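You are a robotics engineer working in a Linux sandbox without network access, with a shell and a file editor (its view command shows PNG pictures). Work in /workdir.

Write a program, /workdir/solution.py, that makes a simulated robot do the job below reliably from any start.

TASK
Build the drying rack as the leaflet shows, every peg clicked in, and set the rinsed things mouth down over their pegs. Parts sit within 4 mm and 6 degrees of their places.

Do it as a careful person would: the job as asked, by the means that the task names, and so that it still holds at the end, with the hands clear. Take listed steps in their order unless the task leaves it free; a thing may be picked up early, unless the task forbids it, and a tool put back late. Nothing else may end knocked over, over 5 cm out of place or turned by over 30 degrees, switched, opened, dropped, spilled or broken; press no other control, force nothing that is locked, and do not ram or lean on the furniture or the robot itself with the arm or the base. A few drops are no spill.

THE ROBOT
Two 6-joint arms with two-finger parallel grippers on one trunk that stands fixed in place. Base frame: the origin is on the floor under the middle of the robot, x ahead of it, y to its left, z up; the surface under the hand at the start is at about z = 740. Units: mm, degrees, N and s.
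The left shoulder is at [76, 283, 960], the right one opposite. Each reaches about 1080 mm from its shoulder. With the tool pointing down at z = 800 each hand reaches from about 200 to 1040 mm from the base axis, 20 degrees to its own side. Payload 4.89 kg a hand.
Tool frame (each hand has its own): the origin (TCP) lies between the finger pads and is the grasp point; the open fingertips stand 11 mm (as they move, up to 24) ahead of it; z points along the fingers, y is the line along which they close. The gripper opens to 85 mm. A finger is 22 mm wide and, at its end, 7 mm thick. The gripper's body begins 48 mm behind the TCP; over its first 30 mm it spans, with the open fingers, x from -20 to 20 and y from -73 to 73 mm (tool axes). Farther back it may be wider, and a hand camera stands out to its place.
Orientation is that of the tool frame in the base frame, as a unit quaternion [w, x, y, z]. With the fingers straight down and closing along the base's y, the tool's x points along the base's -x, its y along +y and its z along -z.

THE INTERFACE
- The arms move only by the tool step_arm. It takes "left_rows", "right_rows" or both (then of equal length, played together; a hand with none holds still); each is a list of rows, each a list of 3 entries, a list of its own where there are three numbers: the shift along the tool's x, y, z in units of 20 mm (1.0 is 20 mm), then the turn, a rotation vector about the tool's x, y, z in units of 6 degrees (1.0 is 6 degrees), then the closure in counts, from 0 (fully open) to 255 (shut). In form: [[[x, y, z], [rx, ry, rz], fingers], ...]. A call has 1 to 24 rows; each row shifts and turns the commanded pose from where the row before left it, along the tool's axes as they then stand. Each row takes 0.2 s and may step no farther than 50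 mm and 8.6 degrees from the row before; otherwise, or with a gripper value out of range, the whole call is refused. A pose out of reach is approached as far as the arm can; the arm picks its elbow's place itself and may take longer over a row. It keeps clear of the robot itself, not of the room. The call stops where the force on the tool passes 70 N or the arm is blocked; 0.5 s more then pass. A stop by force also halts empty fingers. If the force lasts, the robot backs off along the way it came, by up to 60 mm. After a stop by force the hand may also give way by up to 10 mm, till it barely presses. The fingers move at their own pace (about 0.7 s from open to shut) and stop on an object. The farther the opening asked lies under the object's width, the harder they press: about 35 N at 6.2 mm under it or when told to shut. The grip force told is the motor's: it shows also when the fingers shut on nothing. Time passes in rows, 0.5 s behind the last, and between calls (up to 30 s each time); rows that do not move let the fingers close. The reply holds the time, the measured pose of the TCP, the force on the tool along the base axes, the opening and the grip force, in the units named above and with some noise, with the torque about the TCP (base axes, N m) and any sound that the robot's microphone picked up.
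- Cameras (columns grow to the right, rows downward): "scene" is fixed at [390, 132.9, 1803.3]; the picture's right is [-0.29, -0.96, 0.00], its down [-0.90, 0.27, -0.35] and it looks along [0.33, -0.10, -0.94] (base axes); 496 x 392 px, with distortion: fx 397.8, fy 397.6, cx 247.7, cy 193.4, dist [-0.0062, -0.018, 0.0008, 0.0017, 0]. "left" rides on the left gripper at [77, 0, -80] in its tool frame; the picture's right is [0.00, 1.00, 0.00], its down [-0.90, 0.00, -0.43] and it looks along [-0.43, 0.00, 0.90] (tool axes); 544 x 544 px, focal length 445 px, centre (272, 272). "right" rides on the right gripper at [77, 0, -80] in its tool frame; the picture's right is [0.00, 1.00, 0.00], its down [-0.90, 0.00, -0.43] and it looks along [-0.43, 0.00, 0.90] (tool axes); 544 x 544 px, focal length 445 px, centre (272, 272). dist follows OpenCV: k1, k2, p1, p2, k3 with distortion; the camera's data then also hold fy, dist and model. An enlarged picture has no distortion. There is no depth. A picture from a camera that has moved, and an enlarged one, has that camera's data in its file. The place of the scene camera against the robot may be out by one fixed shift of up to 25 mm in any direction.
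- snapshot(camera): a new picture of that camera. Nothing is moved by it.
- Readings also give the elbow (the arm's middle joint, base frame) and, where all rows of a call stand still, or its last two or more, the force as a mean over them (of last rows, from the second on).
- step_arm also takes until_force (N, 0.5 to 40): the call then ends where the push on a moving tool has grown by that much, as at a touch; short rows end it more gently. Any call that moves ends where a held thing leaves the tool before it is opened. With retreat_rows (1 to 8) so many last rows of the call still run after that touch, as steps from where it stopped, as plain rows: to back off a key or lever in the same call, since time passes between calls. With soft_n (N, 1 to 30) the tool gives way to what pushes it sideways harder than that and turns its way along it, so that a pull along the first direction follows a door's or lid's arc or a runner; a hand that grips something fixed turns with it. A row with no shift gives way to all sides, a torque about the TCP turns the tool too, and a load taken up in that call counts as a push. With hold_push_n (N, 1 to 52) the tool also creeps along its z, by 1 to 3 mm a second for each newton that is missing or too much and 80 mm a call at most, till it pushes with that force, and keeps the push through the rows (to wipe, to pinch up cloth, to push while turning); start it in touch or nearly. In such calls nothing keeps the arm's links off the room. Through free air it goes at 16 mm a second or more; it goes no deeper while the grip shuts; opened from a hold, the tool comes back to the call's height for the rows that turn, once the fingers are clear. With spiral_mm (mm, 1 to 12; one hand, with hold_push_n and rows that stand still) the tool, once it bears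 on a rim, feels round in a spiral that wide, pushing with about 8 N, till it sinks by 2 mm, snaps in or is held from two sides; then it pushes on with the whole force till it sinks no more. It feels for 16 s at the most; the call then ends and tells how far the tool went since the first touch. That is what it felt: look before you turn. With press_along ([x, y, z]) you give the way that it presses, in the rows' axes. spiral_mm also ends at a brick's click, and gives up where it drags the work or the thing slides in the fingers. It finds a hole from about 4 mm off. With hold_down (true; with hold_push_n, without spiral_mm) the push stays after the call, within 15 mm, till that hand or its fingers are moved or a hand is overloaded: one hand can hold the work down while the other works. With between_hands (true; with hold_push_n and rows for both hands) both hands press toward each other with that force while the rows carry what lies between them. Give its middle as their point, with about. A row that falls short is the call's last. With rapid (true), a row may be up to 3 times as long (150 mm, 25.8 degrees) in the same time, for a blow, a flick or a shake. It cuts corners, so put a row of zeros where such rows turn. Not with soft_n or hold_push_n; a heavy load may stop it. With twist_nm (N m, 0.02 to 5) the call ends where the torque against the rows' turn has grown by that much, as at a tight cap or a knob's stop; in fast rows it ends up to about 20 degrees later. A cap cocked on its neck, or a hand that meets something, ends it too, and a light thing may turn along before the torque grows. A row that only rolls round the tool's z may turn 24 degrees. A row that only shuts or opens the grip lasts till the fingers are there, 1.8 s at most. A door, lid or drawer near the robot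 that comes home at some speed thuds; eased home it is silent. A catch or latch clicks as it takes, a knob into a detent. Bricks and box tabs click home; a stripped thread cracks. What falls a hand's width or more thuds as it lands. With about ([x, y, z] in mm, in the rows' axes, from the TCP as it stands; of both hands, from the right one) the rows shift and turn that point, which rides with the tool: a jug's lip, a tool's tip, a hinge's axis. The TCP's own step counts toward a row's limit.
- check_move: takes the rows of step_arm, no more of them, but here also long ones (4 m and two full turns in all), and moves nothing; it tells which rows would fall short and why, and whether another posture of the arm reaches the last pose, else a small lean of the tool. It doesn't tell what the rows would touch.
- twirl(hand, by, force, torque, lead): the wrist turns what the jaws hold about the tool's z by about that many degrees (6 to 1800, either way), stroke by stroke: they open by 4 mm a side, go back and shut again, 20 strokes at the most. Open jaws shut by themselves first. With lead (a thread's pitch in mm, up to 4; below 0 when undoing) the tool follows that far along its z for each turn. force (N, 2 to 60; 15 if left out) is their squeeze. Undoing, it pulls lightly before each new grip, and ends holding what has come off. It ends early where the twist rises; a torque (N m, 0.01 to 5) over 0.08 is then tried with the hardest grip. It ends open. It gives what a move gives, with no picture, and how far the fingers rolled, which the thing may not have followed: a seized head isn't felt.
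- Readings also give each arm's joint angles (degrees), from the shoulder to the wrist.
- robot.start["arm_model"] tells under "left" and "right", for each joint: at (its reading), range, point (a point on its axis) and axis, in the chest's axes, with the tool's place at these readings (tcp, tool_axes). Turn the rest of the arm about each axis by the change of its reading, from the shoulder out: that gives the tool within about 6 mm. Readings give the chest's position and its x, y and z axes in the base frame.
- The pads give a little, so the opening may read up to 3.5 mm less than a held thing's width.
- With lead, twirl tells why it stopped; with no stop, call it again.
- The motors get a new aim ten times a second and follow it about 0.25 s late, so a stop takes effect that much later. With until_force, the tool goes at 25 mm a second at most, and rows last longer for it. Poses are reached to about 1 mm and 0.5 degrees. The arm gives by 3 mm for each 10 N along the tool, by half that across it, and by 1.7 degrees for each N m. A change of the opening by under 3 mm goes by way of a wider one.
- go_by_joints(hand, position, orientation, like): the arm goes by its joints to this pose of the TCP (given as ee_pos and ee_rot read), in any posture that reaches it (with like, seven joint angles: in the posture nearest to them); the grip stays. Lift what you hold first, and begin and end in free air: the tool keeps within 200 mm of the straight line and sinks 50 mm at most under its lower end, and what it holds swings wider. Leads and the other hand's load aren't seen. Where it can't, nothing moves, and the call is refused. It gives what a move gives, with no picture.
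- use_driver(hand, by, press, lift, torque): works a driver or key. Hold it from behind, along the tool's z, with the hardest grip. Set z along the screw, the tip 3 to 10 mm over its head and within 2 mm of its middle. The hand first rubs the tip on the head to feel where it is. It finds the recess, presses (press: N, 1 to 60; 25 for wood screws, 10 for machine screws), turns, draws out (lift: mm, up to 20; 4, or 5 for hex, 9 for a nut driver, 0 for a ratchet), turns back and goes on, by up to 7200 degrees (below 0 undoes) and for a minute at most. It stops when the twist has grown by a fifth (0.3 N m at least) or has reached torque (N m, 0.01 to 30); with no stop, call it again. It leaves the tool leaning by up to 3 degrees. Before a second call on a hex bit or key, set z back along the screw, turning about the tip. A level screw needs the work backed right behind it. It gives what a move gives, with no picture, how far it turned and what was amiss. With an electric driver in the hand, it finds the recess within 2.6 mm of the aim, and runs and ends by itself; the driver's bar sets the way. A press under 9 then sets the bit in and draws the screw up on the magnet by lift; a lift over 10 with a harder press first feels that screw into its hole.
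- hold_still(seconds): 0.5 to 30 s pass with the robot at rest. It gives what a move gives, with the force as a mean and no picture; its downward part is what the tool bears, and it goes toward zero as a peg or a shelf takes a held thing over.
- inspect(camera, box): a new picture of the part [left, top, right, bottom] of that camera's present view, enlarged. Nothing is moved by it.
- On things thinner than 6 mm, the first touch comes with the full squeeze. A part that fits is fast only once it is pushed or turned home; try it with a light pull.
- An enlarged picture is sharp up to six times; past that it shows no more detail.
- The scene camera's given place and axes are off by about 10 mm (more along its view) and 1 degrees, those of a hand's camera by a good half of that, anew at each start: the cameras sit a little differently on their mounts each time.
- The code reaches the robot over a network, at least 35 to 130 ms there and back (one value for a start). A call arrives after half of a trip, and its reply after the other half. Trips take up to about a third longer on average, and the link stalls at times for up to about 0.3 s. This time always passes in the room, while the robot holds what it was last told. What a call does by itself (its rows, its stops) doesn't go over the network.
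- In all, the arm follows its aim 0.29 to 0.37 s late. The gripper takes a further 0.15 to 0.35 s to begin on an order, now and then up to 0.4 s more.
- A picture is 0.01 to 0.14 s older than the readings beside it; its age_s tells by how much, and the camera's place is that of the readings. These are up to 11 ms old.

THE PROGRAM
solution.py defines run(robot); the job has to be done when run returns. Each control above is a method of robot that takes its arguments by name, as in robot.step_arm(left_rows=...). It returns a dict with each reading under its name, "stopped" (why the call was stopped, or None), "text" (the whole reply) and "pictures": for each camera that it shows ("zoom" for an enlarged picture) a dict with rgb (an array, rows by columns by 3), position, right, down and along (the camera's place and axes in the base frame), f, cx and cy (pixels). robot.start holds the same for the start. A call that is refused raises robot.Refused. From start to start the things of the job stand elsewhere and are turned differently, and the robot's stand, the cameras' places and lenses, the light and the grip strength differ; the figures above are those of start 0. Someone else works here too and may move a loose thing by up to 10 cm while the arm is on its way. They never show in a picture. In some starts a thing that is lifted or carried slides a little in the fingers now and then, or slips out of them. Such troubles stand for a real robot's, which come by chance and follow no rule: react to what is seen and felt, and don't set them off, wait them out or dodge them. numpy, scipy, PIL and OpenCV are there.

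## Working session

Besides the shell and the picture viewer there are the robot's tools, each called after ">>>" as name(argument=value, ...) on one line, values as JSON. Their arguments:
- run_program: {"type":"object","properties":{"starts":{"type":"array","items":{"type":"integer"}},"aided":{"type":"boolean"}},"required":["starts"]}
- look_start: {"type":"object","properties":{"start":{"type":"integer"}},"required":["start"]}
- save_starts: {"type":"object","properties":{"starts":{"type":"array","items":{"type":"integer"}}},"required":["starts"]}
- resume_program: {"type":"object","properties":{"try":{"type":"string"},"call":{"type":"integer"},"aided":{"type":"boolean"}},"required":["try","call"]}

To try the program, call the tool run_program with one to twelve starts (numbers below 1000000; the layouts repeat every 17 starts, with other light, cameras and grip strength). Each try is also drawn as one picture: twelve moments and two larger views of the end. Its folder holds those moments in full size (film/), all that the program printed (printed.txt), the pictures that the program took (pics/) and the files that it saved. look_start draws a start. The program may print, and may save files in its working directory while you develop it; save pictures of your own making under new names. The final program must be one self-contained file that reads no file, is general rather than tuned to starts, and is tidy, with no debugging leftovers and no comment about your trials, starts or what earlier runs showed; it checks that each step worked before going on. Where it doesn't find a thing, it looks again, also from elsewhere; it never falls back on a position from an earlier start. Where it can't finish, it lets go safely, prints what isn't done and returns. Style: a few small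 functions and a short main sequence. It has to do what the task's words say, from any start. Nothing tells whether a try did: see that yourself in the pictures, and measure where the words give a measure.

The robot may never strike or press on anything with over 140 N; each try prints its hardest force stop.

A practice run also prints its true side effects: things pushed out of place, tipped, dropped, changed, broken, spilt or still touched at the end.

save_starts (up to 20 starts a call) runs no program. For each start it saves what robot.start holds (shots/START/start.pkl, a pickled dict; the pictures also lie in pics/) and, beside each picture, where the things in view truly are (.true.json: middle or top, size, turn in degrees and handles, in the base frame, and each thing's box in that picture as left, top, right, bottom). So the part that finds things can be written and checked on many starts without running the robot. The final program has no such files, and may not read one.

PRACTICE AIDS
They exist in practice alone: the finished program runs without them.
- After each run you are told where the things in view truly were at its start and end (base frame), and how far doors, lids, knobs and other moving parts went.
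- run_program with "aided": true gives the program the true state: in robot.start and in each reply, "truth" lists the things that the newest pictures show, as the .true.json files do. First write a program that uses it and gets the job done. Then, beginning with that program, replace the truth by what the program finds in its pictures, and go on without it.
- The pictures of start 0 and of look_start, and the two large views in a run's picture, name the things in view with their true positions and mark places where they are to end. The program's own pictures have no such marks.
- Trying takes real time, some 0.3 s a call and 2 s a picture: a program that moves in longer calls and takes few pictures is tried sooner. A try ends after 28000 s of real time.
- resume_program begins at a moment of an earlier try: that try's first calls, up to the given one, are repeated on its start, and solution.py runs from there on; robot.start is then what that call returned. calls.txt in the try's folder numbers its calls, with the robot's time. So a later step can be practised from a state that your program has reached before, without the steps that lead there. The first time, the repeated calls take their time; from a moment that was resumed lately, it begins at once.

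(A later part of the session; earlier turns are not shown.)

View /workdir/v/tr.png

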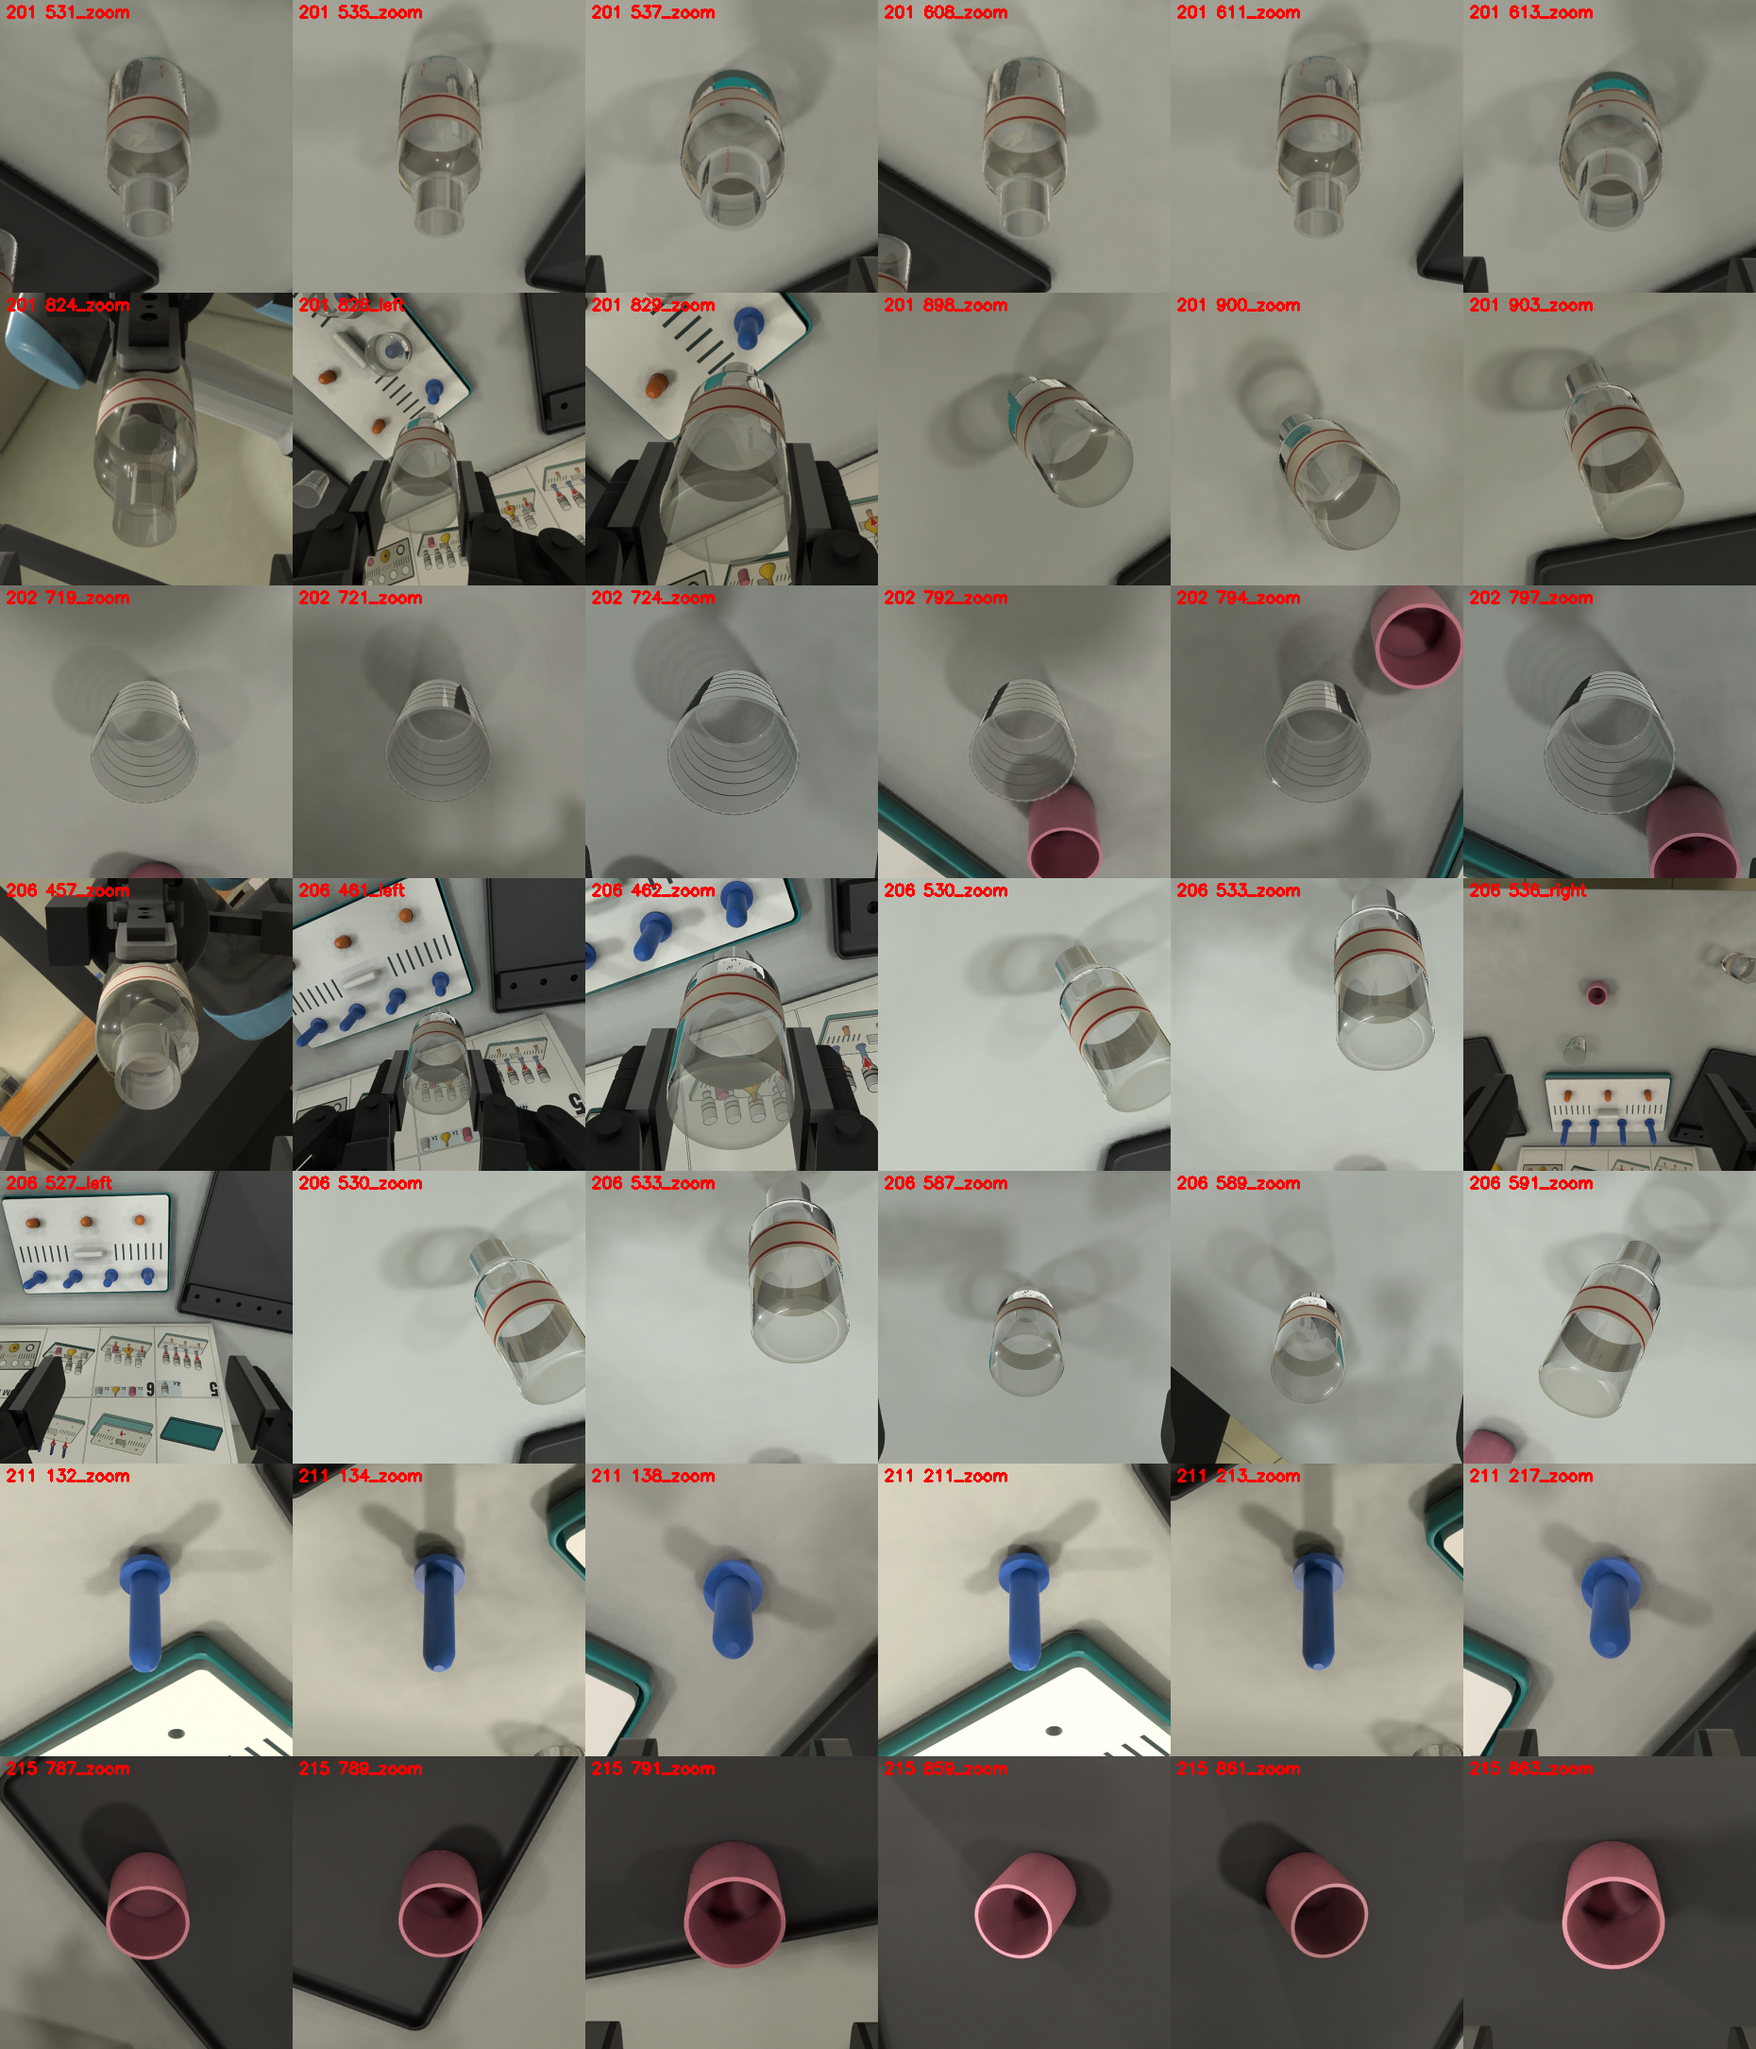

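View /workdir/runs/038_start207/film.png

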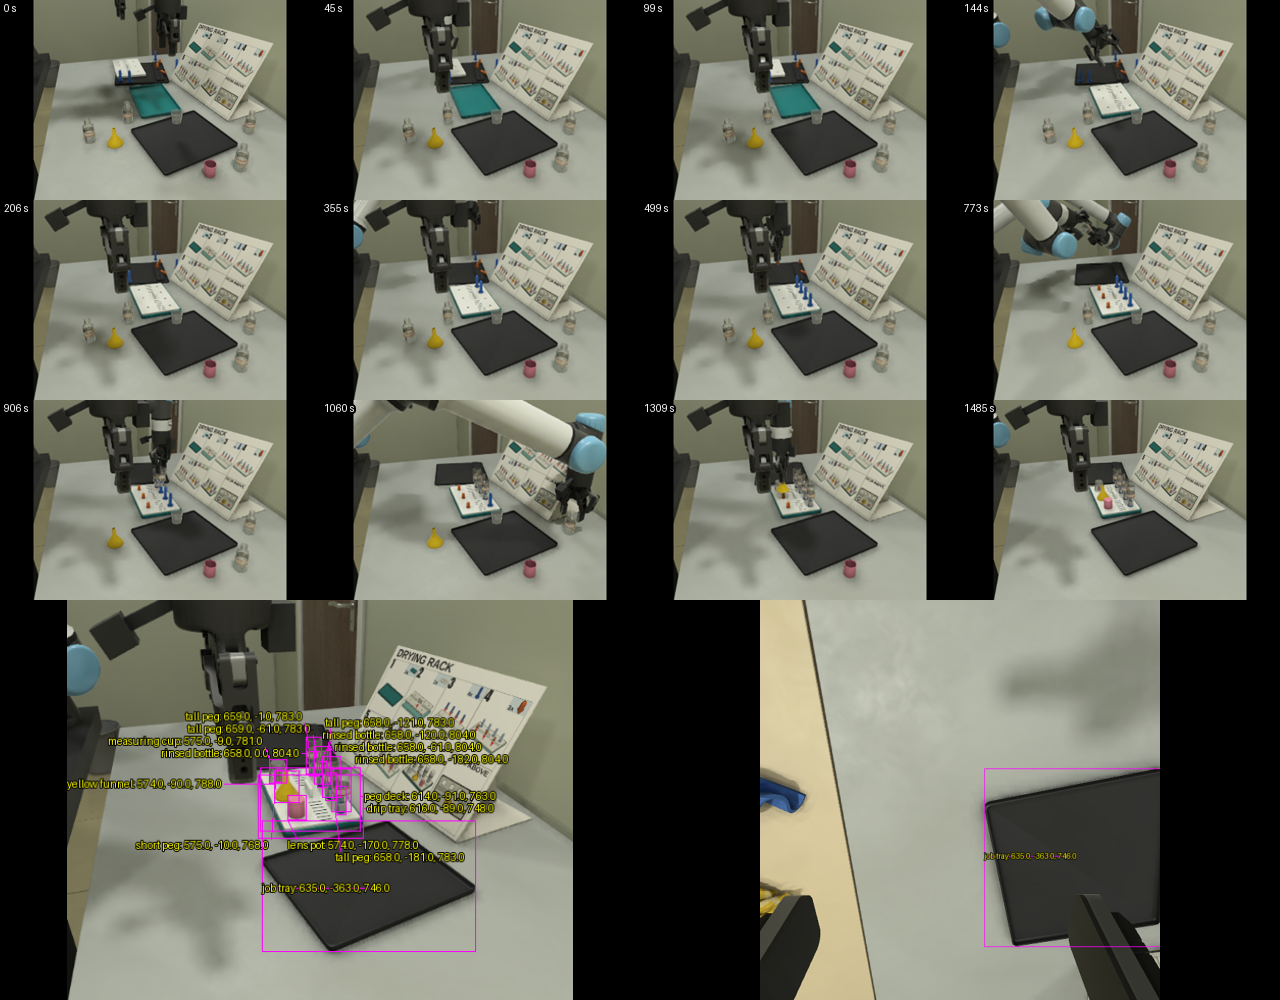

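```bash
cd /workdir; ls runs/038_start207/pics | grep png | sort -n | head -42 | tr '\n' ' '; echo; ls runs/038_start209/pics | grep png | sort -n | head -28 | tr '\n' ' '; echo; for d in runs/03[789]_*; do cmp -s $d/solution.py solution.py && echo -n "same " || echo -n "DIFF "; done; echo; cat runs/03[789]_*/printed.txt; grep -c -i "truth\|open(\|pickle" solution.py; tail -14 solution.py
```

```text
000_left.png 000_right.png 000_scene.png 003_left.png 006_left.png 008_left.png 011_left.png 015_left.png 017_left.png 020_left.png 024_left.png 026_left.png 028_left.png 044_left.png 047_left.png 049_left.png 052_left.png 056_left.png 058_left.png 061_left.png 065_left.png 067_left.png 069_left.png 099_right.png 101_right.png 103_right.png 107_right.png 109_right.png 112_right.png 115_right.png 117_right.png 120_right.png 122_right.png 124_right.png 126_right.png 128_right.png 131_right.png 133_right.png 135_right.png 137_right.png 139_right.png 143_left.png 
000_left.png 000_right.png 000_scene.png 003_left.png 006_left.png 008_left.png 011_left.png 015_left.png 017_left.png 020_left.png 024_left.png 026_left.png 029_left.png 059_right.png 061_right.png 064_right.png 068_right.png 070_right.png 073_right.png 076_right.png 079_right.png 081_right.png 083_right.png 086_right.png 088_right.png 090_right.png 092_right.png 095_right.png 
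same same same same same same same same same same same same same same same same same 
Trouble: stopped in row 1 (right hand): the held thing left the tool; the commanded pose is now the measured one.
Trouble: the bottle does not go over its peg.
Trouble: the fingers did not close on the thing.
Trouble: the bottle does not go over its peg.
Trouble: the bottle is not where it was seen.
Trouble: stopped in row 9 (left hand): the held thing left the tool; the commanded pose is now the measured one.
Trouble: stopped in row 10 (right hand): the held thing left the tool; the commanded pose is now the measured one.
Trouble: stopped in row 16 (right hand): the held thing left the tool; the commanded pose is now the measured one.
0

def run(robot):
    bench = Bench(robot)
    try:
        persist(bench, seat_deck)
        persist(bench, survey)
        # A row that comes up a second time is looked over again, as the hands have since worked close to it.
        for job in TALL_ROW + SHORT_ROW + BOTTLES + SHORT_ROW + COVERS + BOTTLES + COVERS:
            persist(bench, install, job)
    except (Trouble, robot.Refused) as trouble:
        missing = ["deck"] * (not bench.deck) + [kind.name for kind, _ in bench.open_jobs()]
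        print(f"Gave up: {trouble}. Not done: {', '.join(missing)}.")
    with suppress(Trouble, robot.Refused):
        free_hands(bench)
```

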